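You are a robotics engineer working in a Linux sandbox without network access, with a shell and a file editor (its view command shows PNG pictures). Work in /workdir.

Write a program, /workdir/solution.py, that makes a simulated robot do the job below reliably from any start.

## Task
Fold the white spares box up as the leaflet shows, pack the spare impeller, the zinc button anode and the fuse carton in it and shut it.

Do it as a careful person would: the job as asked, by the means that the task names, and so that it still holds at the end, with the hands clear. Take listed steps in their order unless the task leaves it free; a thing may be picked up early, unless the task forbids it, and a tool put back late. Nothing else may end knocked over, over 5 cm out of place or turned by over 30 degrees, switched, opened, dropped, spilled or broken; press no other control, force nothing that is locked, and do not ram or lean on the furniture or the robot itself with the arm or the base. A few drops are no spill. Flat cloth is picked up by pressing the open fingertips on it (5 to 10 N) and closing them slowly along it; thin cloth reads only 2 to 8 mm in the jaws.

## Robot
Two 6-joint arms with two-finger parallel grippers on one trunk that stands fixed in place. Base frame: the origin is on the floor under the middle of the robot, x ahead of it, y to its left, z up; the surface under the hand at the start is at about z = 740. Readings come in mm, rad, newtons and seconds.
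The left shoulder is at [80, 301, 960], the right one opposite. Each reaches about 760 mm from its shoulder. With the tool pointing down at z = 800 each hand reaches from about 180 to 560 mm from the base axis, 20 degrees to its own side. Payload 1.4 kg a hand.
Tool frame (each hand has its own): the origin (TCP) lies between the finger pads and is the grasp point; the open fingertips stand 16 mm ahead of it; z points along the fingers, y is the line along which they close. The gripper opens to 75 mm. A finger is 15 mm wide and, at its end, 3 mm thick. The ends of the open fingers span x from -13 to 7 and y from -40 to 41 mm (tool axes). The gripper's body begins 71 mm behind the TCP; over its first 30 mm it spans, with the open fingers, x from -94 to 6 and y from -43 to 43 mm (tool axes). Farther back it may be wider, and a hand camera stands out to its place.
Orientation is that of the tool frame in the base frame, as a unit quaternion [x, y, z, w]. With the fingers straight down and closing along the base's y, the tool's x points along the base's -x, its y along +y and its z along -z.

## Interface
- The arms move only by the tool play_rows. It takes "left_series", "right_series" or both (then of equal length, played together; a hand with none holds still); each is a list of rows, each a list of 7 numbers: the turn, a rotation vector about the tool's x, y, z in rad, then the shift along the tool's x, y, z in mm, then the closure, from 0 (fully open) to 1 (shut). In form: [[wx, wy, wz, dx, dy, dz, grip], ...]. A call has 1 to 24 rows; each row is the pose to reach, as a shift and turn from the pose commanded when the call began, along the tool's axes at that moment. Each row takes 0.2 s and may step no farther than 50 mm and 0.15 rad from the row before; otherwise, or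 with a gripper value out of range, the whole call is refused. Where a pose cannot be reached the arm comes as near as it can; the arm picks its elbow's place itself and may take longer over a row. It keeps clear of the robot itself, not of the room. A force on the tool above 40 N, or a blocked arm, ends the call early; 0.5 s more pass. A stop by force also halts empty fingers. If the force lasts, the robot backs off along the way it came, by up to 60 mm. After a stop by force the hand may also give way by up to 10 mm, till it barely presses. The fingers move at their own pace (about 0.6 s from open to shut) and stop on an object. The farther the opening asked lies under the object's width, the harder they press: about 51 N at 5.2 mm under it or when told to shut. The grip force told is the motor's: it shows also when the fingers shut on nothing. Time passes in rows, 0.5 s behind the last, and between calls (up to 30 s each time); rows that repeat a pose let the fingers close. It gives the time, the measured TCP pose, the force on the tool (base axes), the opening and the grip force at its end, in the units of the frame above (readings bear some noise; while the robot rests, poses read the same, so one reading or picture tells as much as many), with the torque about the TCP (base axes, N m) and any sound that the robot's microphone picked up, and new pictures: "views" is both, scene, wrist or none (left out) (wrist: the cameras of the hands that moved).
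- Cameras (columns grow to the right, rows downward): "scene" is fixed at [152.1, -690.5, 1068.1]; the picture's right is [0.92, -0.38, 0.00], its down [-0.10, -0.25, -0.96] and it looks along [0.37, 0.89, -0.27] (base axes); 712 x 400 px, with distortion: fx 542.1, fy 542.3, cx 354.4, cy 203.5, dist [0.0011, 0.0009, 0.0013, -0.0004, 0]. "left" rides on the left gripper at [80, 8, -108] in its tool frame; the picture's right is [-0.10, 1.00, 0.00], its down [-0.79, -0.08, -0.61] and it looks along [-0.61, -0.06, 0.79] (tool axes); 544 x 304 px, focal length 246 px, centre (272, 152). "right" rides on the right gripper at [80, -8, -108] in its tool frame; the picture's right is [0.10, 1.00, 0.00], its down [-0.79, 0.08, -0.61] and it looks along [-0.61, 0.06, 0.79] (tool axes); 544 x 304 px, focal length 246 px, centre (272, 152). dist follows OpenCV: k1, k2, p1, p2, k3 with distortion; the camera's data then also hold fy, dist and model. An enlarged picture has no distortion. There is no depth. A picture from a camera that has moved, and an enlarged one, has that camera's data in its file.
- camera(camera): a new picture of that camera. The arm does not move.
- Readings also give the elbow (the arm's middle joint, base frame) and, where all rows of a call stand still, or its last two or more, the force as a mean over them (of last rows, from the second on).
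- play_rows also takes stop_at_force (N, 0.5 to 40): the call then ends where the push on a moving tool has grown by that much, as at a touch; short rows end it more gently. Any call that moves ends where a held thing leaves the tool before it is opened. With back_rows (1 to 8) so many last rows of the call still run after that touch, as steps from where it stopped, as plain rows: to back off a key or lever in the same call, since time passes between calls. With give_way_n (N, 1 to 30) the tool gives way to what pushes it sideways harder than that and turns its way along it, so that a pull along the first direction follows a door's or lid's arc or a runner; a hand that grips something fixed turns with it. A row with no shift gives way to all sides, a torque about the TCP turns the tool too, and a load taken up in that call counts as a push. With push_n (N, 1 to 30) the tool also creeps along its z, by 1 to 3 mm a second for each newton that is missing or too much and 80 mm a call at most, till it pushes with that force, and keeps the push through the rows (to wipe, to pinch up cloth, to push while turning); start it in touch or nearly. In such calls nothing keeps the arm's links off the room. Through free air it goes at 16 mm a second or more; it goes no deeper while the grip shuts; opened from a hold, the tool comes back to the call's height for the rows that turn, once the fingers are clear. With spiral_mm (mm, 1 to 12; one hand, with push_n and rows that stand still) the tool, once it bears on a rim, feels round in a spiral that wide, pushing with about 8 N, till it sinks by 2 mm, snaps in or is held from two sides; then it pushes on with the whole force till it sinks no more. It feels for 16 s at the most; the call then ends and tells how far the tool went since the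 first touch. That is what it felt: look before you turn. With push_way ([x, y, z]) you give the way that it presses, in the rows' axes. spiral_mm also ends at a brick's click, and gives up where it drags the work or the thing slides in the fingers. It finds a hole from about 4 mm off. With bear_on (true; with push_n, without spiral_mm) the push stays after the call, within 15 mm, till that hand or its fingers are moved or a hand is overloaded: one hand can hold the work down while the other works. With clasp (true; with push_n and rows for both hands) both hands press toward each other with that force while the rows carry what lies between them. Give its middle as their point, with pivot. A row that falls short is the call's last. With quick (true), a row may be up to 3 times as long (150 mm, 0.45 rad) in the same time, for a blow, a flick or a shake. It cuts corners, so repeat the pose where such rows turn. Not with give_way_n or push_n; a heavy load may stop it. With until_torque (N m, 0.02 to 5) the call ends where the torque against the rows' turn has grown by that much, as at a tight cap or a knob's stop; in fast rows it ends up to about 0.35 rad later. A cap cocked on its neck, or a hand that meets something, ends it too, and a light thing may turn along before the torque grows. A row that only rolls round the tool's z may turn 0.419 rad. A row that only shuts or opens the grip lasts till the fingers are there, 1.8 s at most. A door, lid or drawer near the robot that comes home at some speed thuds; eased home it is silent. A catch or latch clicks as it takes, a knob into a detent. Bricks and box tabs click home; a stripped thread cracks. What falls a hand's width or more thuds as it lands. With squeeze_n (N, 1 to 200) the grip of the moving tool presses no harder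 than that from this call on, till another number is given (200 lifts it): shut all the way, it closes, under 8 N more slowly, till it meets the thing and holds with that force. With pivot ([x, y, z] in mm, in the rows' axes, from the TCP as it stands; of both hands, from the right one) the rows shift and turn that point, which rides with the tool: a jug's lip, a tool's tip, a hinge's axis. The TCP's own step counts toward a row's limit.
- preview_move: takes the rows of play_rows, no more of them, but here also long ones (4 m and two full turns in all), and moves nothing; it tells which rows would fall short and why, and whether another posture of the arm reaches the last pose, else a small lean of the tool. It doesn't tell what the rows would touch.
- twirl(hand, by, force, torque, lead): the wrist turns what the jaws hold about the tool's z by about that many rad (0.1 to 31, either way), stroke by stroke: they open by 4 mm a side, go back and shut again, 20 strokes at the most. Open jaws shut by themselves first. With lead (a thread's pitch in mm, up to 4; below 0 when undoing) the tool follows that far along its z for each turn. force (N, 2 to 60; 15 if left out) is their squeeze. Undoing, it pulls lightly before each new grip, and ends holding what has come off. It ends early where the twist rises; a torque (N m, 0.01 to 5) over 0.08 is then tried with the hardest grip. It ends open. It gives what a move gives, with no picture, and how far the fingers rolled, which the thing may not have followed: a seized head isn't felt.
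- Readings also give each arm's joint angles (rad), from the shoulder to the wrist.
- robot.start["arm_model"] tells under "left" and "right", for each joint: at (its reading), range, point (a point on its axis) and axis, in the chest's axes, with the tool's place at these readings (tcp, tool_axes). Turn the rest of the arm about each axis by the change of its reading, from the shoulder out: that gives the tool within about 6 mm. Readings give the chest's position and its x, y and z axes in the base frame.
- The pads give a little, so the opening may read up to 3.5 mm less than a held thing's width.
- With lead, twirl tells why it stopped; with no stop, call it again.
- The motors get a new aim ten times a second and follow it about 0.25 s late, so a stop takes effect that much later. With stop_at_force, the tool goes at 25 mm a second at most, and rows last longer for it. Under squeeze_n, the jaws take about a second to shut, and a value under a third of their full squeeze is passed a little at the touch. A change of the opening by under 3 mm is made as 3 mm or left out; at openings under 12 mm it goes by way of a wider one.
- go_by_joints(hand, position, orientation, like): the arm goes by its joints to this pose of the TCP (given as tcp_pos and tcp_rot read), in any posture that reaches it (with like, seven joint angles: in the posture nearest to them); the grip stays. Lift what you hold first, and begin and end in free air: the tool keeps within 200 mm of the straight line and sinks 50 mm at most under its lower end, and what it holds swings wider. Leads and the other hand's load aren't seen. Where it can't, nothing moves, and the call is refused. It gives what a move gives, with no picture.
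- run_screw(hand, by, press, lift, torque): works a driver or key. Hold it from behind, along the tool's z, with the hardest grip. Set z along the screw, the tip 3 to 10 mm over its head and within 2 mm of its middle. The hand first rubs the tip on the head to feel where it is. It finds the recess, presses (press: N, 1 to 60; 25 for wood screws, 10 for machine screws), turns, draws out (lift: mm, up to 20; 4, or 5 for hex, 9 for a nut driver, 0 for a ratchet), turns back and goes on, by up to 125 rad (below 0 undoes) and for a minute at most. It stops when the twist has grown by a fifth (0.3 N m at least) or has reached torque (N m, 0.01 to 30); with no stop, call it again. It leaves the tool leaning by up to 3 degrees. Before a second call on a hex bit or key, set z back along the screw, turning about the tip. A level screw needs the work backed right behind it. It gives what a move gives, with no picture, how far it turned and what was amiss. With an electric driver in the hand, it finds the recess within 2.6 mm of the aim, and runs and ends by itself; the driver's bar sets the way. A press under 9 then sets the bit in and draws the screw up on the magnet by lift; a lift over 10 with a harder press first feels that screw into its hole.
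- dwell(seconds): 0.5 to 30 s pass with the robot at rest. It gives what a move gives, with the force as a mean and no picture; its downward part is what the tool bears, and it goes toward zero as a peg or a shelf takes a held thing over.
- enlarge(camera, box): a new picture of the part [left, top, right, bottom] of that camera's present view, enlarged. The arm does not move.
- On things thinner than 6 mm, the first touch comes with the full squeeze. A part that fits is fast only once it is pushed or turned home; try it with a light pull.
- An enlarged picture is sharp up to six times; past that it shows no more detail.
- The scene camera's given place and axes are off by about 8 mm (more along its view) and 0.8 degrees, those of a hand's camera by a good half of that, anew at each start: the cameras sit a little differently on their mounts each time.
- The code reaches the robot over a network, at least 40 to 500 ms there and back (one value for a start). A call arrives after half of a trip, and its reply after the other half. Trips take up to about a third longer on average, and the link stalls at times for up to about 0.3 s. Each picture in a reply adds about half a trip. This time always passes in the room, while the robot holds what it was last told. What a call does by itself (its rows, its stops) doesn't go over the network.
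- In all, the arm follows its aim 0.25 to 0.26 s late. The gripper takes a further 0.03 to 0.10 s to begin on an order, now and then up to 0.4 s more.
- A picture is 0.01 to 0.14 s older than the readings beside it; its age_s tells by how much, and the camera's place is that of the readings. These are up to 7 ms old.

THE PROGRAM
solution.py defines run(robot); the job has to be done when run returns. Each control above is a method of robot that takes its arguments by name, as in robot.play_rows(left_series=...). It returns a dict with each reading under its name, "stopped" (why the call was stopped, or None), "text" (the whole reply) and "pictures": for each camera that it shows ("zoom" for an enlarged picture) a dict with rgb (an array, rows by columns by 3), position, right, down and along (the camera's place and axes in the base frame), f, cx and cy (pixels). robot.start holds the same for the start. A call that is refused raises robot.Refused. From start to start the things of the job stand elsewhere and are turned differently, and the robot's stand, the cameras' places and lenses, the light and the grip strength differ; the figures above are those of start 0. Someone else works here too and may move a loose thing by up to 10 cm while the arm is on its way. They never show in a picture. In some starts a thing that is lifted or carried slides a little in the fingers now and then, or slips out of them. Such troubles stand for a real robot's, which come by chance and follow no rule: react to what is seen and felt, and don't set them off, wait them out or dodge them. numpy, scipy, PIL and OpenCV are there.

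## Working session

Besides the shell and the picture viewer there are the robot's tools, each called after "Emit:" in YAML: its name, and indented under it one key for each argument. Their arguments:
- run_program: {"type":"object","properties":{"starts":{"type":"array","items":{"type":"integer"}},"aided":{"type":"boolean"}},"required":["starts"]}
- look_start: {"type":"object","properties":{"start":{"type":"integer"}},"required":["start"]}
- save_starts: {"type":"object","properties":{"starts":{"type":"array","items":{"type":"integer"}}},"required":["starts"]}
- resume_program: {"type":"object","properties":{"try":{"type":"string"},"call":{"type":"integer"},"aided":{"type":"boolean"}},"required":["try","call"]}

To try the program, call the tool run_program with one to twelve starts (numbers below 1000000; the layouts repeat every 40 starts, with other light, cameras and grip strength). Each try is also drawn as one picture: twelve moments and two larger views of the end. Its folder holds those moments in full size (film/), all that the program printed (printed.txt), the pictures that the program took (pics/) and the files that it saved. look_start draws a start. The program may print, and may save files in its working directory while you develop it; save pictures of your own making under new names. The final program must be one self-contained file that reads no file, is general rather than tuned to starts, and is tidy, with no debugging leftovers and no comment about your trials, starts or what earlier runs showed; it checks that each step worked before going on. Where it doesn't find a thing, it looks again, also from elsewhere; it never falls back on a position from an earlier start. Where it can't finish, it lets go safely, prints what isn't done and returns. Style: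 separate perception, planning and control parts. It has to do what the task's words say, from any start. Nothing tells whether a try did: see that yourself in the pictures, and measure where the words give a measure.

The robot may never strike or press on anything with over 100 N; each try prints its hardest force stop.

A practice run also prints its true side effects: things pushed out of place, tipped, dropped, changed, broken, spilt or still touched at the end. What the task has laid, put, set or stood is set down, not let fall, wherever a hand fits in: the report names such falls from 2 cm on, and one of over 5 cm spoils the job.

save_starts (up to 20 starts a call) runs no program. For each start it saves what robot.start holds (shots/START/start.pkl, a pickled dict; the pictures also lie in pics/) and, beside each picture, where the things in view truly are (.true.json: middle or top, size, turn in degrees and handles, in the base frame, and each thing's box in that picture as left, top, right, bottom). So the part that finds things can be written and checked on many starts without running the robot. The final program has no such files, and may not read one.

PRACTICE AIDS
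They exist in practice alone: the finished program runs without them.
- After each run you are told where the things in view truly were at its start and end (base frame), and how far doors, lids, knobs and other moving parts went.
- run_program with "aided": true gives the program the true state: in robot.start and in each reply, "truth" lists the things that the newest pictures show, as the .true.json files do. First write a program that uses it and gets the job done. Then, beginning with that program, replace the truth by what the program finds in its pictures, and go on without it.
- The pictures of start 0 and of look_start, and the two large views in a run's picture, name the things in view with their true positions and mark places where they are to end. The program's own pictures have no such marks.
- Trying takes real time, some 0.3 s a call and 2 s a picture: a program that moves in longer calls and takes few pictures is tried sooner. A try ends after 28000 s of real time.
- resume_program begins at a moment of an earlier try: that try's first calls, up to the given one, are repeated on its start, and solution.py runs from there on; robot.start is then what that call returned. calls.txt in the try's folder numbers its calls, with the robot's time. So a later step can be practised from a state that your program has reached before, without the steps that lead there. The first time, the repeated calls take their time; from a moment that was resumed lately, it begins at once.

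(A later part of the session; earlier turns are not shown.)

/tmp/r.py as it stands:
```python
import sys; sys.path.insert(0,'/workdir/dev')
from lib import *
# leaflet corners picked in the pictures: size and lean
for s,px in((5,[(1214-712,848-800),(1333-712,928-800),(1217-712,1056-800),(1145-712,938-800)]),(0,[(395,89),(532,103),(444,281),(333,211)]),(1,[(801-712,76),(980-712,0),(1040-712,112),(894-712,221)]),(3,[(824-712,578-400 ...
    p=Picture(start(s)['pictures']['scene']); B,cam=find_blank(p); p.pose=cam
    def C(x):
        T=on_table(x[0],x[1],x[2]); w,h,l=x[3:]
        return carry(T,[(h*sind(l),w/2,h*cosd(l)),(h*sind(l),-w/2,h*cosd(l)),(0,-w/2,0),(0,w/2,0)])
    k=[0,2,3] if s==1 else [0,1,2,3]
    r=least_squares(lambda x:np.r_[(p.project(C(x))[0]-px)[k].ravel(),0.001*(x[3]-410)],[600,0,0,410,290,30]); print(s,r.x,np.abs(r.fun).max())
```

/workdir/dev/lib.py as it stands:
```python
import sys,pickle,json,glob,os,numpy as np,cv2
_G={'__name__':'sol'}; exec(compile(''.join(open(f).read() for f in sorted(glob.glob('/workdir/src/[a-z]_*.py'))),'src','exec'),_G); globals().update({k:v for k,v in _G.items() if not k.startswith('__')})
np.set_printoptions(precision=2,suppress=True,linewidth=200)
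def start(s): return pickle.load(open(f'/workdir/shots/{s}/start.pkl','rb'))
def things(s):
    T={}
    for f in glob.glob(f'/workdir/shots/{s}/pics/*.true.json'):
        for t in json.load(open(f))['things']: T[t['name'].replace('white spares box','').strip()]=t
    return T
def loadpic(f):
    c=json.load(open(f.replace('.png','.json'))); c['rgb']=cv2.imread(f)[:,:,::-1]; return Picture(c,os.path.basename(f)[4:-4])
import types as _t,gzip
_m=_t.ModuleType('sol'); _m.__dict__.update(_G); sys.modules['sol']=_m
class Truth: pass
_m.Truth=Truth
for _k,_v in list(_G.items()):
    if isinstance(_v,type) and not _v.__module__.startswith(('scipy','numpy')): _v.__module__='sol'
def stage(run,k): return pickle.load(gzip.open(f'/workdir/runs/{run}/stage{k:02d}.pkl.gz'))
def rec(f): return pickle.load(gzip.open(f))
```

```bash
cd /workdir && cat b.sh && cat dev/r.py | head -50 && wc -l src/*.py && cat dev/mock2.py
```

```text
#!/bin/bash
# ./b.sh            -> clean solution ; ./b.sh dev/x.py ... -> with dev harness
cd /workdir; cat $(LC_ALL=C ls src/[a-z]_*.py) "$@" > solution.py; python3 -m py_compile solution.py
RESUME=[('077_start138',9)]; TRIES=1; UNTIL=10
def _fold(j,step,again):
    a,h=j.arms,j.front_hand
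    j.get_ready(step.site, step.holder, step.ranges)
    length,v=WALL+WALL_TOP+INNER,j.v
    def P(r,k,lean,pitch=0,yaw=0,u=0):
        rot=turn(Z,yaw)@j.tilt(-j.u,pitch,lean)
        tip=(6*np.sign(-rot[2,0])*(pitch!=0),20*np.sign(rot[:,1]@v),16)
        return placed(rot,tip,j.spot(u,HALF_Y+r*cosd(k),r*sind(k)))
    def pk():
        t=a.robot.truth; a.robot.camera(camera='scene'); return t.ang['front'],t.ang['front']+t.ang['top']+t.ang['inner'],-a.felt(h)@v
    j.go_to(h,shifted(P(length+9,0,8),20*Z),closure(40))
    for lean,down,pitch,N in ((8,2,0,7),(8,2,0,4),(8,12,0,7),(8,12,0,4),(3,2,0,4),(3,12,0,4),(14,2,0,4),(14,12,0,4),(8,2,20,4),(8,12,20,4),(14,12,20,4),(8,12,-20,4)):
        Q=lambda r,k,l:P(r,k,l,pitch)
        s=Q(length+9,0,lean)
        a.move({h:[shifted(s,10*Z),shifted(s,3*Z),Aim(s,-2*Z),Aim(Q(length,0,lean),-2*Z-v),Aim(Q(length-1,0,lean),-2*Z-3*v),Aim(Q(length-1,0,lean),-down*Z-3*v),Aim(Q(length-2,0,lean),-down*Z-N*v),Aim(Q(length-2,0,lean),-2*Z-N*v)]},5)
        a.move({h:[Aim(Q(length-3,k,lean),-N*v) for k in(0,3,6,9,12,12)]},5); out=[(lean,*pk())]
        for l in(15,22,29,36,43):
            if out[-1][1]<2: break
            a.move({h:[Aim(Q(length-3,12,l),-7*v)]*2},5); out.append((l,*pk()))
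        log('variant',lean,down,pitch,N,' | '.join('L%d f%.1f s%.0f N%.1f'%o for o in out))
        a.move({h:[Q(length+3,6,10),Q(length+12,5,10)]},8)
Job.fold=_fold
   137 src/a_geometry.py
   170 src/b_arm.py
   165 src/c_box.py
   204 src/d_see.py
   157 src/d_seeb.py
   186 src/d_seec.py
   260 src/e_plan.py
   399 src/e_planb.py
   231 src/e_planc.py
   213 src/f_control.py
   571 src/g_job.py
  2693 total
"""kinematic dry run with true perception: python3 dev/mock2.py LAYOUT..."""
import sys,pickle,os,json,time,numpy as np
os.makedirs('/tmp/mock',exist_ok=True); os.chdir('/tmp/mock'); sys.path.insert(0,'/workdir/dev')
from lib import *
from lib import _G
L=pickle.load(open('/workdir/layouts.pkl','rb'))
REAL=pickle.load(open('/workdir/real.pkl','rb')) if os.path.exists('/workdir/real.pkl') else {}
class Refused(Exception): pass
class M:
    Refused=Refused
    def __init__(m,st): m.start=st; m.r=dict(st); m.aim={h:forward(h,joints_read(h,st)) for h in HANDS}; m.calls=0; m.w=None
    def put(m,h,T):
        q,room=solve_arm(h,T); sg=SIDE[h]; m.aim[h]=T
        m.r[h+'_joint angles']=[-sg*q[0],q[1],0,q[2],q[3],np.pi/2+sg*q[4],-sg*q[5]]; return room,q
    def play_rows(m,**k):
        m.r=dict(m.r,stopped=None,text=''); m.calls+=1
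        for h in HANDS:
            rows=k.get(h+'_series')
            if rows:
                A=m.aim[h]; prev=A; assert len(rows)<=24
                for r in rows:
                    T=A@pose(spin(r[:3]),r[3:6]); d,a=gap(prev,T); prev=T
                    assert d<50 and a<8.59
                    m.put(h,T)
                m.r[h+'_grip_width']=75*(1-rows[-1][6])
        return m.r
    def dwell(m,seconds): return m.r
FULL=os.environ.get('FULL'); NOTE={}; CUR=['']
def note(k,v):
    k=CUR[0]+':'+k
    if v<NOTE.get(k,1e9): NOTE[k]=round(v)
_play=Arms.play
def play(a,series,**o):
    j=J[0]
    for h,rows in series.items():
        g=opposite(h)
        for i,(q,push,grip) in enumerate(rows):
            if i%3 and i<len(rows)-1: continue
            oth=a.model[g].tool(series[g][min(i,len(series[g])-1)][0]) if g in series else a.goal(g)
            c=j.clearances(h,a.model[h].tool(q),75*(1-grip),{},(oth,a.width(g))); c.pop('table'); c.pop('spares',0)
            c['joint']=np.degrees(min((q-JOINT_LOW).min(),(JOINT_HIGH-q).min()))
            for k,v in c.items():
                if v<(-8 if k=='arm' else -2): note(k,v)
    _play(a,series,**o)
Arms.play=play; Arms.settle=lambda *a,**k:None
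J=[None]
class MJ(Job):
    def survey(j,again):
        j.calibration=Calibration(j.models); d=L[j.s]; j.arms.play({h:[(PARK[h],NO_PUSH,OPEN)] for h in HANDS}); j.set_place(d['B'])
        if j.s in REAL: j.leaflet,j.table,j.spares=REAL[j.s][0],Table(*REAL[j.s][1]),dict(REAL[j.s][2])
        else:
            j.leaflet=d['L']; j.table=Table(*d['o']); T=things(j.s)
            for k,n in {'spare impeller':'impeller','zinc button anode':'anode','fuse carton':'carton'}.items(): j.spares[n]=on_table(*T[k]['centre'][:2],T[k].get('yaw',0))
        j.bench=Bench(j.place); j.bench.votes['all']+=5; j.bench.votes['table']+=5
        j.sites=plan_sites(j,j.models)
    def calibrate(j,*a): pass
    def look(j,hands,subject=(),doubt=1):
        h=hands[0]; j.otherwise={}
        if opposite(h) not in j.busy: j.park(opposite(h))
        q=j.box_view(j.models[h],j.arms.hands(),subject,[]) if FULL else j.plain_view(j.models[h],j.place[:3,3],320,j.arms.hands()[opposite(h)])
        if q is None: note('noview',0)
        else: j.travel(h,q)
        j.seen=True
    def photograph(j,c): return None
    def see_spares(j,p): return list(j.spares)
    def check_grip(j,*a): pass
    def box_picture(j,h): return None
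    def travel(j,h,q,grip=None):
        Job.travel(j,h,q,grip)
        if j.tight<-3: note('route',j.tight)
    def perform(j,s):
        s.strokes=[k._replace(reads=None) for k in s.strokes]; Job.perform(j,s); j.arms.clicks+=1
    def set_aside(j,name,taken):
        a=j.spares[name]; Job.set_aside(j,name,taken); j.moves.append(f"{name[0]}{a[:2,3].round().astype(int)}>{j.spares[name][:2,3].round().astype(int)}".replace(' ',','))
_G['locate_box']=lambda *a:type('F',(),{'misfit':lambda s:9})()
for s in map(int,sys.argv[1:]):
    if L[s]['L'] is None and s not in REAL: print(s,'no leaflet'); continue
    r=M(start(s)); j=MJ(Arms(r)); j.s=s; j.moves=[]; J[0]=j; NOTE.clear(); t=time.time(); res='ok'
    try:
        for k,(what,act) in enumerate(j.stages()): CUR[0]=str(k); j.persist(act)
    except Trouble as e: res=f'TROUBLE {what}: {e}'
    except KeyError as e: res='nodata'
    print(s,res,f"{time.time()-t:.0f}s c{r.calls}",' '.join(f"{n[0]}{x.place[0,3]:.0f},{x.place[1,3]:.0f}={x.score:.0f}" for n,x in j.sites.items() if n=='tray' or x.score<8),*j.moves,NOTE,flush=True)
```

```bash
cd /workdir && cat src/g_job.py
```

```text
Hold = collections.namedtuple("Hold", "holder hand place")


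class Worker(Layout):
    """Moves the hands among the things, and keeps its idea of them up to date."""

    def __init__(self, arms):
        super().__init__(on_table(400, 0, 0))
        self.arms, self.models = arms, arms.model
        self.palettes, self.leads = {}, {name: [] for name in SPARES}
        self.held, self.busy, self.seen = None, set(), False

    # ----- Moving

    def travel(self, hand, q, grip=None):
        """Take a hand through free air to these joint angles."""
        arms, other = self.arms, opposite(hand)
        grip = arms.grip[hand] if grip is None else grip
        width = max(arms.width(hand), OPENING * (1 - grip))
        arms.swing(hand, self.route(self.models[hand], arms.wanted[hand], q, width, arms.hands()[other]), grip)
        if gap(arms.at(hand), arms.goal(hand))[0] > 30:
            raise Hitch(f"the {hand} hand is held up on its way")

    def go_to(self, hand, T, grip=None):
        self.travel(hand, self.models[hand].joints_for(T)[0], grip)
        self.arms.settle(hand)

    def park(self, hand):
        if np.abs(self.arms.wanted[hand] - PARK[hand]).max() > 0.01:
            self.travel(hand, PARK[hand])

    def make_way(self, hand, poses):
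        """Park the other hand if it is idle and near any of these poses."""
        other = opposite(hand)
        at, width = self.arms.hands()[other]
        if other not in self.busy and any(hands_apart({hand: T, other: at}, {hand: OPENING, other: width}) < 90 for T in poses):
            self.park(other)

    def perform(self, script):
        arms, hand = self.arms, script.hand
        if all(h == hand for h, _, _ in script.poses()):
            self.make_way(hand, [T for _, T, _ in script.poses()][::3])
        before = {**{name: self.angles[name] for name in script.result}, **script.mishap, **self.otherwise}
        self.seen, self.otherwise = False, {**script.result, **script.mishap, **self.otherwise}
        extra = dict.fromkeys(HANDS, NO_PUSH)
        for stroke in script.strokes:
            if stroke.free:
                self.go_to(hand, stroke.ways[hand][0].T, stroke.ways[hand][0].grip)
            elif stroke.ways:
                ways = {h: [Aim(aim.T, aim.push + extra[h], aim.grip) for aim in way] for h, way in stroke.ways.items()}
                arms.move(ways, stroke.step, **({"squeeze_n": stroke.squeeze} if stroke.squeeze else {}))
            if stroke.insist:
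                arms.catch_up(stroke.ways, stroke.insist)
                extra = {h: arms.push[h] - way[-1].push for h, way in stroke.ways.items()}
            if stroke.reads and not stroke.reads[0] <= arms.width(hand) <= stroke.reads[1]:
                raise Hitch(f"the {hand} jaws read {arms.width(hand):.1f} mm where they should hold card")
            if stroke.hold:
                arms.wait(stroke.hold)
        self.angles.update(script.result)
        self.otherwise = before

    def back_off(self, hand):
        """Let go of whatever the hand has and draw it back."""
        arms = self.arms
        T = arms.at(hand)
        grip = closure(arms.width(hand) + 22) if 0.3 < arms.width(hand) < 60 else arms.grip[hand]
        away = [backed(T, 45), shifted(T, 45 * Z)]
        away = max(away, key=lambda A: min(0, self.models[hand].joints_for(A)[1], self.clearances(hand, A, OPENING, {})["beam"]))
        try:
            arms.move({hand: [T, Aim(T, grip=grip), T, T, away]}, 10)
        except Hitch as hitch:
            print("While drawing back:", hitch)
        self.busy.discard(hand)
        if self.held and self.held.hand == hand:
            self.held = None

    def hold(self, holder):
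        script = holding(self, holder)
        self.held = Hold(holder, script.hand, self.place)
        self.perform(script)
        self.busy.add(script.hand)
        self.arms.ease(script.hand)

    def let_go(self):
        if self.held:
            holder, hand, _ = self.held
            T = self.arms.goal(hand)
            way = [T, shifted(T, 10 * Z)] if holder else [T, Aim(T, grip=closure(26)), T, T, shifted(T, 50 * Z)]
            self.arms.move({hand: way}, 10)
            self.busy.discard(hand)
            self.held = None

    # ----- Looking

    def photograph(self, camera):
        picture = self.arms.picture(camera)
        picture.classes = self.palettes[camera].classes(picture.rgb)
        for hand in HANDS:
            if len(self.load[hand]):
                picture.hidden = picture.hidden | picture.covered([carry(self.arms.at(hand), self.load[hand])], 4)
        picture.blind = self.blind(picture)
        return picture

    def box_picture(self, hand):
        picture = self.photograph(hand)
        picture.hidden = picture.hidden | self.behind_spares(picture)
        picture.blind = picture.blind | picture.hidden
        return picture

    def look(self, hands, subject=(), doubt=1.0):
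        """Bring the box's place and creases up to date, with an eye to the subject's creases."""
        arms, pictures, fit = self.arms, [], None
        expected, otherwise = dict(self.angles), {**self.angles, **self.otherwise}
        for hand in (list(hands) * 4)[:4]:
            if opposite(hand) not in self.busy:
                self.park(opposite(hand))
            q = self.box_view(self.models[hand], arms.hands(), subject, pictures)
            if q is None:
                continue
            self.travel(hand, q, OPEN)
            pictures.insert(0, self.box_picture(hand))
            fit = locate_box(pictures, self.place, expected, otherwise, self.loose())
            if fit.misfit() < 2 * GOOD_FIT:
                self.set_place(fit.shape.place)
                self.angles = dict(fit.shape.angles)
            if fit.misfit() < GOOD_FIT and Doubt(fit.shape, subject, self.loose(), pictures).left().max() < doubt:
                break
        if fit is None or fit.misfit() > 2 * GOOD_FIT:
            self.angles = expected
            raise Hitch("the box is not to be made out")
        self.seen, self.otherwise = True, {}

    def see_spares(self, picture, expected=None):
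        """Take in the spares that a picture shows well, and return their names; one just seen need not show its colour."""
        masked, found = picture.blind | picture.covered(box_hulls(self.place, self.angles), 3), []
        for name in ("carton", "impeller", "anode"):
            spot = None if name in self.packed else spot_spares(picture, masked).get(name)
            guesses = [(spot[1], 0.55)] if spot and spot[0] > 0.6 and gap(spot[1], picture.pose)[0] < 450 else []
            for guess, enough in guesses + ([(self.spares[name], 0.7)] if name == expected else []):
                filled, place = fit_spare(picture, masked, name, guess)
                if filled > enough and picture.clear(carry(place, 1.15 * SPARES[name].hull)).all():
                    self.spares[name] = place
                    found.append(name)
                    break
            if name in self.spares:
                masked = masked | picture.covered([carry(self.spares[name], SPARES[name].hull)], 2)
        return found

    def view(self, target, distance):
        """Point the camera of a free hand at the target; returns that hand, or None."""
        for hand in sorted(set(HANDS) - self.busy, key=lambda h: np.linalg.norm(target - arm_base(h))):
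            other = opposite(hand)
            beside_it = self.arms.hands()[other] if other in self.busy else (forward(other, PARK[other]), OPENING)
            q = self.plain_view(self.models[hand], target, distance, beside_it)
            if q is not None:
                self.make_way(hand, [self.models[hand].tool(q)])
                self.travel(hand, q, OPEN)
                return hand
        return None

    def find_spare(self, name):
        """Look at a spare from close by: where it was last seen, where it seemed to be, then all over the table."""
        last = [self.spares[name][:3, 3]] if name in self.spares else []
        sweep = [np.array([x, y, TABLE]) for x in range(-40, 641, 170) for y in range(-800, 801, 200) if np.hypot(x - 60, abs(y) - 300) < 680]
        sweep = sorted((p for p in sweep if self.table.inset(p) > -60), key=lambda p: np.linalg.norm(p - (last + [self.place[:3, 3]])[0]))
        for target, distance in [(p, 280) for p in last + self.leads[name][:3]] + [(p, 350) for p in last + sweep]:
            hand = self.view(target, distance)
            if hand and name in self.see_spares(self.photograph(hand)):
                at = self.spares[name][:3, 3]
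                if np.linalg.norm(at - target) < 60 or ((hand := self.view(at, 280)) and name in self.see_spares(self.photograph(hand))):
                    return self.spares[name]
        raise Trouble(f"the {name} is not to be found")


# =============================================================================
# The job
# =============================================================================

class Job(Worker):
    def __init__(self, arms):
        super().__init__(arms)
        self.calibration, self.bench, self.sites, self.site = None, None, {}, None

    # ----- Getting to know the place

    def first_sight(self, again):
        """Find the flat blank, and return the scene camera's picture."""
        arms, self.calibration = self.arms, Calibration(self.models)
        self.leaflet = on_table(520, 0, 0)
        for hand in HANDS:
            self.park(hand)
        scene = arms.picture("scene")
        found = None if again % 2 else find_blank(scene, Picture(arms.robot.start["pictures"]["scene"], "scene"))
        for y in (150, -150, 0, 300, -300):
            if not found and (hand := self.view(np.array([400.0, y, TABLE]), 380)):
                found = find_blank(arms.picture(hand))
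        if not found:
            raise Hitch("the flat box is not to be found")
        self.set_place(found[0])
        self.leaflet = on_table(max(480, carry(self.place, BLANK_RIM[0])[:, 0].max() - 30), self.place[1, 3], 0)
        self.calibration.new_place(self.place)
        return scene

    def calibrate(self, hand, count):
        """Fit the arm's model to views of the flat blank, and return the pictures."""
        calibration, pictures, sighted = self.calibration, [], 0
        self.park(opposite(hand))
        for q in itertools.islice(self.blank_views(self.models[hand], len(calibration.guesses)), 2 * count + 4):
            self.travel(hand, q, OPEN)
            picture, known = self.arms.picture(hand), len(calibration.sightings[hand]) > 2
            sighting = (known and sight_blank(picture, self.place, 14)) or sight_blank(picture, self.place, 40)
            if not sighting:
                continue
            seen_at = picture.pose @ inverse(sighting[0])
            if known and np.linalg.norm((seen_at - self.place)[:2, 3]) > 15:
                calibration.new_place(seen_at)
                pictures = []
            calibration.add(hand, picture.joints, *sighting)
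            pictures, sighted = pictures + [picture], sighted + 1
            if sighted == count:
                calibration.fingertips[hand] = find_fingertips(pictures, self.models[hand].mount) or calibration.fingertips.get(hand)
            calibration.solve(2)
            self.set_place(calibration.place())
            if sighted == count:
                return pictures
        raise Hitch(f"the {hand} camera cannot make out the flat box")

    def survey(self, again):
        """Calibrate the arms, and find the table, the leaflet and the spares."""
        arms, pictures = self.arms, {"scene": [self.first_sight(again)]}
        for hand in HANDS:
            pictures[hand] = self.calibrate(hand, 6)
            for picture in pictures[hand]:
                arms.situate(picture)
            self.palettes[hand] = Palette(pictures[hand], self.place)
            for x, y in ((150, 580), (350, 450), (580, 380), (560, 60), (300, 120)):
                q = self.plain_view(self.models[hand], np.array([x, y * SIDE[hand], TABLE]), 340, arms.hands()[opposite(hand)])
                if q is not None:
                    self.travel(hand, q)
                    pictures[hand].append(arms.picture(hand))
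        fit = locate_camera(pictures["scene"][0], self.place, 14)
        if fit and pictures["scene"][0].clear(carry(self.place, BLANK_RIM[0])).mean() > 0.3:
            arms.scene_pose = pictures["scene"][0].pose = fit[0]
            self.palettes["scene"] = Palette(pictures["scene"], self.place)
        pictures = [picture for camera in self.palettes for picture in pictures[camera]]
        self.bench = Bench(self.place)
        for picture in pictures:
            arms.situate(picture)
            picture.classes = self.palettes[picture.camera].classes(picture.rgb)
            self.bench.add(picture)
        self.table, leaflet = self.bench.outline(), self.bench.leaflet()
        self.leaflet = self.leaflet if leaflet is None else leaflet
        spots = [spot_spares(p, self.blind(p) | p.covered(box_hulls(self.place, self.angles), 3)) for p in pictures]
        for name in SPARES:
            for _, place in sorted((spot[name] for spot in spots if name in spot), key=lambda spot: -spot[0]):
                if all(np.linalg.norm(place[:3, 3] - lead) > 60 for lead in self.leads[name]):
                    self.leads[name].append(place[:3, 3])
        for name in ("carton", "impeller", "anode"):
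            self.find_spare(name)
        self.sites = plan_sites(self, self.models)

    def clear_the_way(self):
        """Set aside the spares that lie where the card will slide or the hands will work."""
        path = [carry(blend(self.place, self.sites["tray"].place, s), BLANK_RIM[0][::2]) for s in np.linspace(0, 1.05, 12)]
        taken = np.vstack(path + [site.footprint() for site in self.sites.values()])
        for _ in range(8):
            blocking = [name for name, at in self.spares.items()
                        if spare_distance(name, at, taken * (1, 1, 0) + TABLE * Z).min() < min(22, spare_distance(name, at, path[0]).min() - 3)]
            if not blocking:
                return
            self.set_aside(blocking[0], taken)
        raise Trouble("the spares cannot be set aside")

    def lay_out(self):
        """Slide the flat blank to where both hands can work on it, and calibrate the arms there."""
        self.clear_the_way()
        self.look([self.front_hand])
        self.bring("tray")
        self.calibration.new_place(self.place)
        for hand in (self.front_hand, self.lid_hand):
            self.calibrate(hand, 7)

    # ----- Folding

    def bring(self, name):
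        """Move the box to the place for a group of steps."""
        site, arms, hand = self.sites[name], self.arms, self.front_hand
        for again in range(8):
            if site.will_do(self.place, again):
                self.site = name, self.place
                return
            if name == "tray":
                self.let_go()
                scripts, reached = drag(self, self.models, site.place)
                if not scripts:
                    continue
                for script in scripts:
                    self.perform(script)
                self.set_place(reached)
            else:
                if not self.held or self.held.holder:
                    self.let_go()
                    self.hold(None)
                self.park(self.lid_hand)
                T = site.place @ inverse(self.place) @ arms.goal(hand)
                arms.move({hand: [arms.goal(hand), T, T, Aim(T, -8 * Z)]}, 10)
                self.set_place(site.place)
                self.held = Hold(None, hand, self.place)
            self.look([self.lid_hand if self.held else hand])
        raise Trouble("the box cannot be brought within reach")

    def recover(self):
        """Get both hands empty and off the box after a hitch, and see how it is now."""
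        self.put_back()
        for hand in sorted(HANDS, key=lambda h: bool(self.held) and h == self.held.hand):
            if self.arms.at(hand)[2, 3] < TABLE + 220:
                self.back_off(hand)
        self.held, self.busy, self.seen = None, set(), False
        if self.table:
            self.look(HANDS, list(self.otherwise))

    def persist(self, action, tries=6):
        """Do action(earlier tries) until it goes without a hitch."""
        for again in range(tries):
            try:
                if again:
                    self.recover()
                return action(again)
            except Hitch as hitch:
                print("A try failed, as", hitch)
        raise Trouble("all tries have failed")

    def get_ready(self, site, holder, subject=()):
        """Have the box in its place, held, and seen as it is now."""
        worker = opposite(holding(self, holder).hand)
        for _ in range(4):
            if self.site[0] != site or np.dot(gap(self.place, self.site[1]), (1, 4)) > 35:
                self.bring(site)
            if not self.held or self.held.holder != holder:
                self.let_go()
                self.hold(holder)
            if not self.seen:
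                self.look([worker], subject)
            if gap(self.place, self.held.place)[0] < 12:
                return
            self.let_go()
        raise Hitch("the box does not stay where it is held")

    def fold(self, step, again):
        def folded():
            return all(low <= self.angles[name] <= high for name, (low, high) in step.ranges.items())

        if again and folded():
            return
        self.get_ready(step.site, step.holder, step.ranges)
        script = step.plan(self, again)
        self.perform(script)
        self.look([script.hand], step.ranges)
        if not folded():
            self.otherwise = {**script.result, **script.mishap}
            raise Hitch("the card does not stay folded")

    def lock_wall(self, step, again):
        """Roll the inner wall into the box and work at it until both of its tabs have clicked home."""
        def rolled():
            return self.angles["front"] > 80 and self.angles["top"] + self.angles["inner"] > 160

        arms, hand = self.arms, self.front_hand
        self.get_ready(step.site, step.holder, ["front"])
        if arms.clicks < 2:
            self.perform(straddle_wall(self) if rolled() else roll_over(self))
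            for _ in range(5):
                self.perform(squeeze_wall(self))
                lag = (arms.at(hand) - arms.goal(hand))[:3, 3]
                if lag[2] < 3 and arms.width(hand) < DOUBLE_WALL[1]:
                    break
            for force in (20, 22, 25, 27):
                if arms.clicks < 2:
                    self.perform(rub_wall_down(self, force))
            self.perform(leave_wall(self))
            self.set_place(shifted(self.place, (lag @ self.v) * self.v))
            self.otherwise = {}
        self.perform(press_wall_top(self))
        if arms.clicks < 2:
            self.otherwise = {"front": 50.0, "top": 45.0, "inner": 30.0}
            raise Hitch("the inner wall's tabs do not click home")
        self.locked = [name for name in CREASES if name.startswith(("front", "top", "inner", "side"))]
        self.angles.update(dict.fromkeys(self.locked, 90.0))
        self.otherwise = {}

    # ----- Packing

    def grasp(self, name, plan):
        """Pick a spare up as planned by plan(place); returns the transfer, or None if there is no way."""
        arms, spare = self.arms, SPARES[name]
        self.find_spare(name)
        for _ in range(5):
            place = self.spares.pop(name)
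            transfer, self.spares[name] = plan(place), place
            if transfer is None:
                return None
            hand = transfer.hand
            self.make_way(hand, [transfer.take, transfer.put, shifted(transfer.put, 150 * Z)])
            self.go_to(hand, before_taking(transfer.take), OPEN)
            if name not in self.see_spares(self.photograph(hand), name):
                self.find_spare(name)
            elif transfer := followed(transfer, self.spares[name]):
                break
        else:
            raise Hitch(f"the {name} does not show clearly")
        T, place = transfer.take, transfer.origin
        arms.move({hand: [before_taking(T), backed(T, 28)]}, 15)
        arms.move({hand: [T, T]}, 8)
        arms.move({hand: [Aim(T, grip=SHUT)] * 5}, squeeze_n=spare.squeeze)
        del self.spares[name]
        arms.carried, self.load[hand] = transfer, carry(inverse(T) @ place, box_surface(spare.hull.min(0), spare.hull.max(0), 20))
        self.check_grip()
        arms.move({hand: [shifted(T, 35 * Z)]}, 10)
        self.check_grip()
        return transfer

    def holds_spare(self):
        return abs(self.arms.width(self.arms.carried.hand) - SPARES[self.arms.carried.name].width) < 7

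    def check_grip(self):
        if not self.holds_spare():
            raise Hitch(f"the {self.arms.carried.name} is not in the jaws")

    def leave_spare(self, place):
        carried, self.arms.carried = self.arms.carried, None
        self.spares[carried.name], self.load[carried.hand] = place, np.zeros((0, 3))

    def set_down(self, T, place):
        """Lower the carried spare till it stands, and let go."""
        arms, hand = self.arms, self.arms.carried.hand
        arms.move({hand: [shifted(T, 15 * Z), shifted(T, 3 * Z), Aim(T, -2 * Z), Aim(T, -2 * Z)]}, 10)
        self.check_grip()
        self.leave_spare(place)
        arms.move({hand: [Aim(T, grip=closure(arms.width(hand) + 10)), T, T, shifted(T, (HOVER + 10) * Z)]}, 12)

    def put_back(self):
        """Return a carried spare to where it was taken; if it has slipped out, it is taken to be below the hand."""
        carried = self.arms.carried
        if carried and self.holds_spare():
            self.go_to(carried.hand, shifted(carried.take, 35 * Z))
            self.set_down(carried.take, carried.origin)
        elif carried:
            self.leave_spare(on_table(*self.arms.at(carried.hand)[:2, 3], 0))

    def set_aside(self, name, taken):
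        """Carry a spare to a free spot of the table that is easy to reach."""
        def plan(place):
            spots = free_spots(self, self.bench, name, place, taken)
            ways = (plan_transfer(self, self.models, name, place, spot) for spot in [*spots[:4], *spots[4::1 + len(spots) // 12]])
            return next(filter(None, ways), None)

        transfer = self.grasp(name, plan)
        if transfer is None:
            raise Trouble(f"the {name} is out of reach")
        self.go_to(transfer.hand, shifted(transfer.put, 35 * Z))
        self.set_down(transfer.put, transfer.place)

    def pack(self, name):
        (u, v), along = SPARES[name].slot, self.u if name == "carton" else self.v
        self.bring("shut")
        self.let_go()
        transfer = self.grasp(name, lambda place: plan_transfer(self, self.models, name, place, self.spot(u, v, CARD), along))
        if transfer is None:
            self.set_aside(name, self.sites["shut"].footprint())
            raise Hitch(f"the {name} had to be moved first")
        hand = transfer.hand
        self.go_to(hand, before_putting(transfer.put))
        fit = locate_box([self.box_picture(hand)], self.place, self.angles, self.angles, self.loose())
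        if fit.misfit() < 2 * GOOD_FIT and gap(fit.shape.place, self.place)[0] > 15:
            self.set_place(fit.shape.place)
            raise Hitch("the box has been moved")
        self.set_down(transfer.put, transfer.place)
        self.packed.add(name)
        self.look([hand])

    # ----- Shutting

    def shut(self):
        arms, sprung = self.arms, {"back": 50.0, "lid": 45.0, "flap": 72.0}
        self.bring("shut")
        self.let_go()
        self.look([self.lid_hand], ("back", "lid", "flap"), 0.85)
        if self.angles["back"] + self.angles["lid"] < 168:
            self.perform(stop_in_front(self))
            self.busy.add(self.front_hand)
            try:
                if self.angles["back"] + self.angles["lid"] < 80:
                    self.perform(crease_lid(self))
                self.perform(straddle_lid(self))
                self.busy.add(self.lid_hand)
                self.perform(leave_stop(self))
                self.tuck()
            except Hitch:
                self.angles.update(sprung)
                raise
        else:
            self.go_to(self.front_hand, shifted(press_lid(self, 0).T, 40 * Z), SHUT)
        self.press_lid_home()
        arms.wait(HOLD_TIME)
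        self.otherwise = sprung
        self.look(HANDS, ["lid"])
        if self.angles["back"] + self.angles["lid"] < 175 or self.angles["back"] < 80:
            raise Hitch("the lid does not stay shut")

    def tuck(self):
        """Get the flap behind the inner wall; if it lands on the wall instead, the lid keeps its hand from coming down."""
        arms, hand = self.arms, self.lid_hand
        for more in (0, 1.5, 3):
            self.perform(tuck_flap(self, more))
            if arms.at(hand)[2, 3] < arms.goal(hand)[2, 3] + 3.5:
                return self.perform(onto_lid(self))
        raise Hitch("the flap does not go into the box")

    def press_lid_home(self):
        """Press the lid down gently until it is level, and lift the hands off it."""
        arms, hand, T = self.arms, self.front_hand, press_lid(self, 0).T
        arms.move({hand: [shifted(T, 8 * Z), press_lid(self, 1.5), press_lid(self, 1.5)]}, 3)
        for force in np.arange(2, 12, 0.7):
            if arms.at(hand)[2, 3] < T[2, 3] + 0.5:
                break
            arms.move({hand: [press_lid(self, force)] * 3})
        if self.lid_hand in self.busy:
            A = arms.goal(self.lid_hand)
            arms.move({self.lid_hand: [shifted(A, 3 * (Z - self.v)), shifted(A, 60 * Z - 10 * self.v)]}, 6)
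        arms.wait(HOLD_TIME)
        arms.move({hand: [T, shifted(T, 20 * Z), shifted(T, 60 * Z)]}, 6)
        self.busy.clear()
        self.angles.update(back=88.0, lid=92.0, flap=88.0)

    def stages(self):
        """What there is to do, in order: (description, action that is told the number of earlier tries)."""
        yield "look over the table", self.survey
        yield "lay the flat box within reach", lambda again: self.lay_out()
        for step in procedure(self):
            yield step.what, functools.partial(self.lock_wall if "inner" in step.ranges else self.fold, step)
        for name in SPARES:
            yield f"pack the {name}", lambda again, name=name: name in self.packed or self.pack(name)
        yield "shut the box", lambda again: self.shut()

    def withdraw(self):
        """Leave the hands empty and clear of everything."""
        for _ in range(3):
            try:
                self.put_back()
                for hand in HANDS:
                    if self.arms.at(hand)[2, 3] < TABLE + 120:
                        self.back_off(hand)
                for hand in HANDS:
                    self.park(hand)
                return
            except (Hitch, self.arms.robot.Refused) as hitch:
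                print("While withdrawing:", hitch)


def run(robot):
    job = Job(Arms(robot))
    stages = job.stages()
    for what, action in stages:
        try:
            job.persist(action)
        except (Trouble, robot.Refused) as trouble:
            print(f"Stopped, as {trouble}. Not done:", "; ".join(dict.fromkeys([what] + [later for later, _ in stages])))
            break
    job.withdraw()
```

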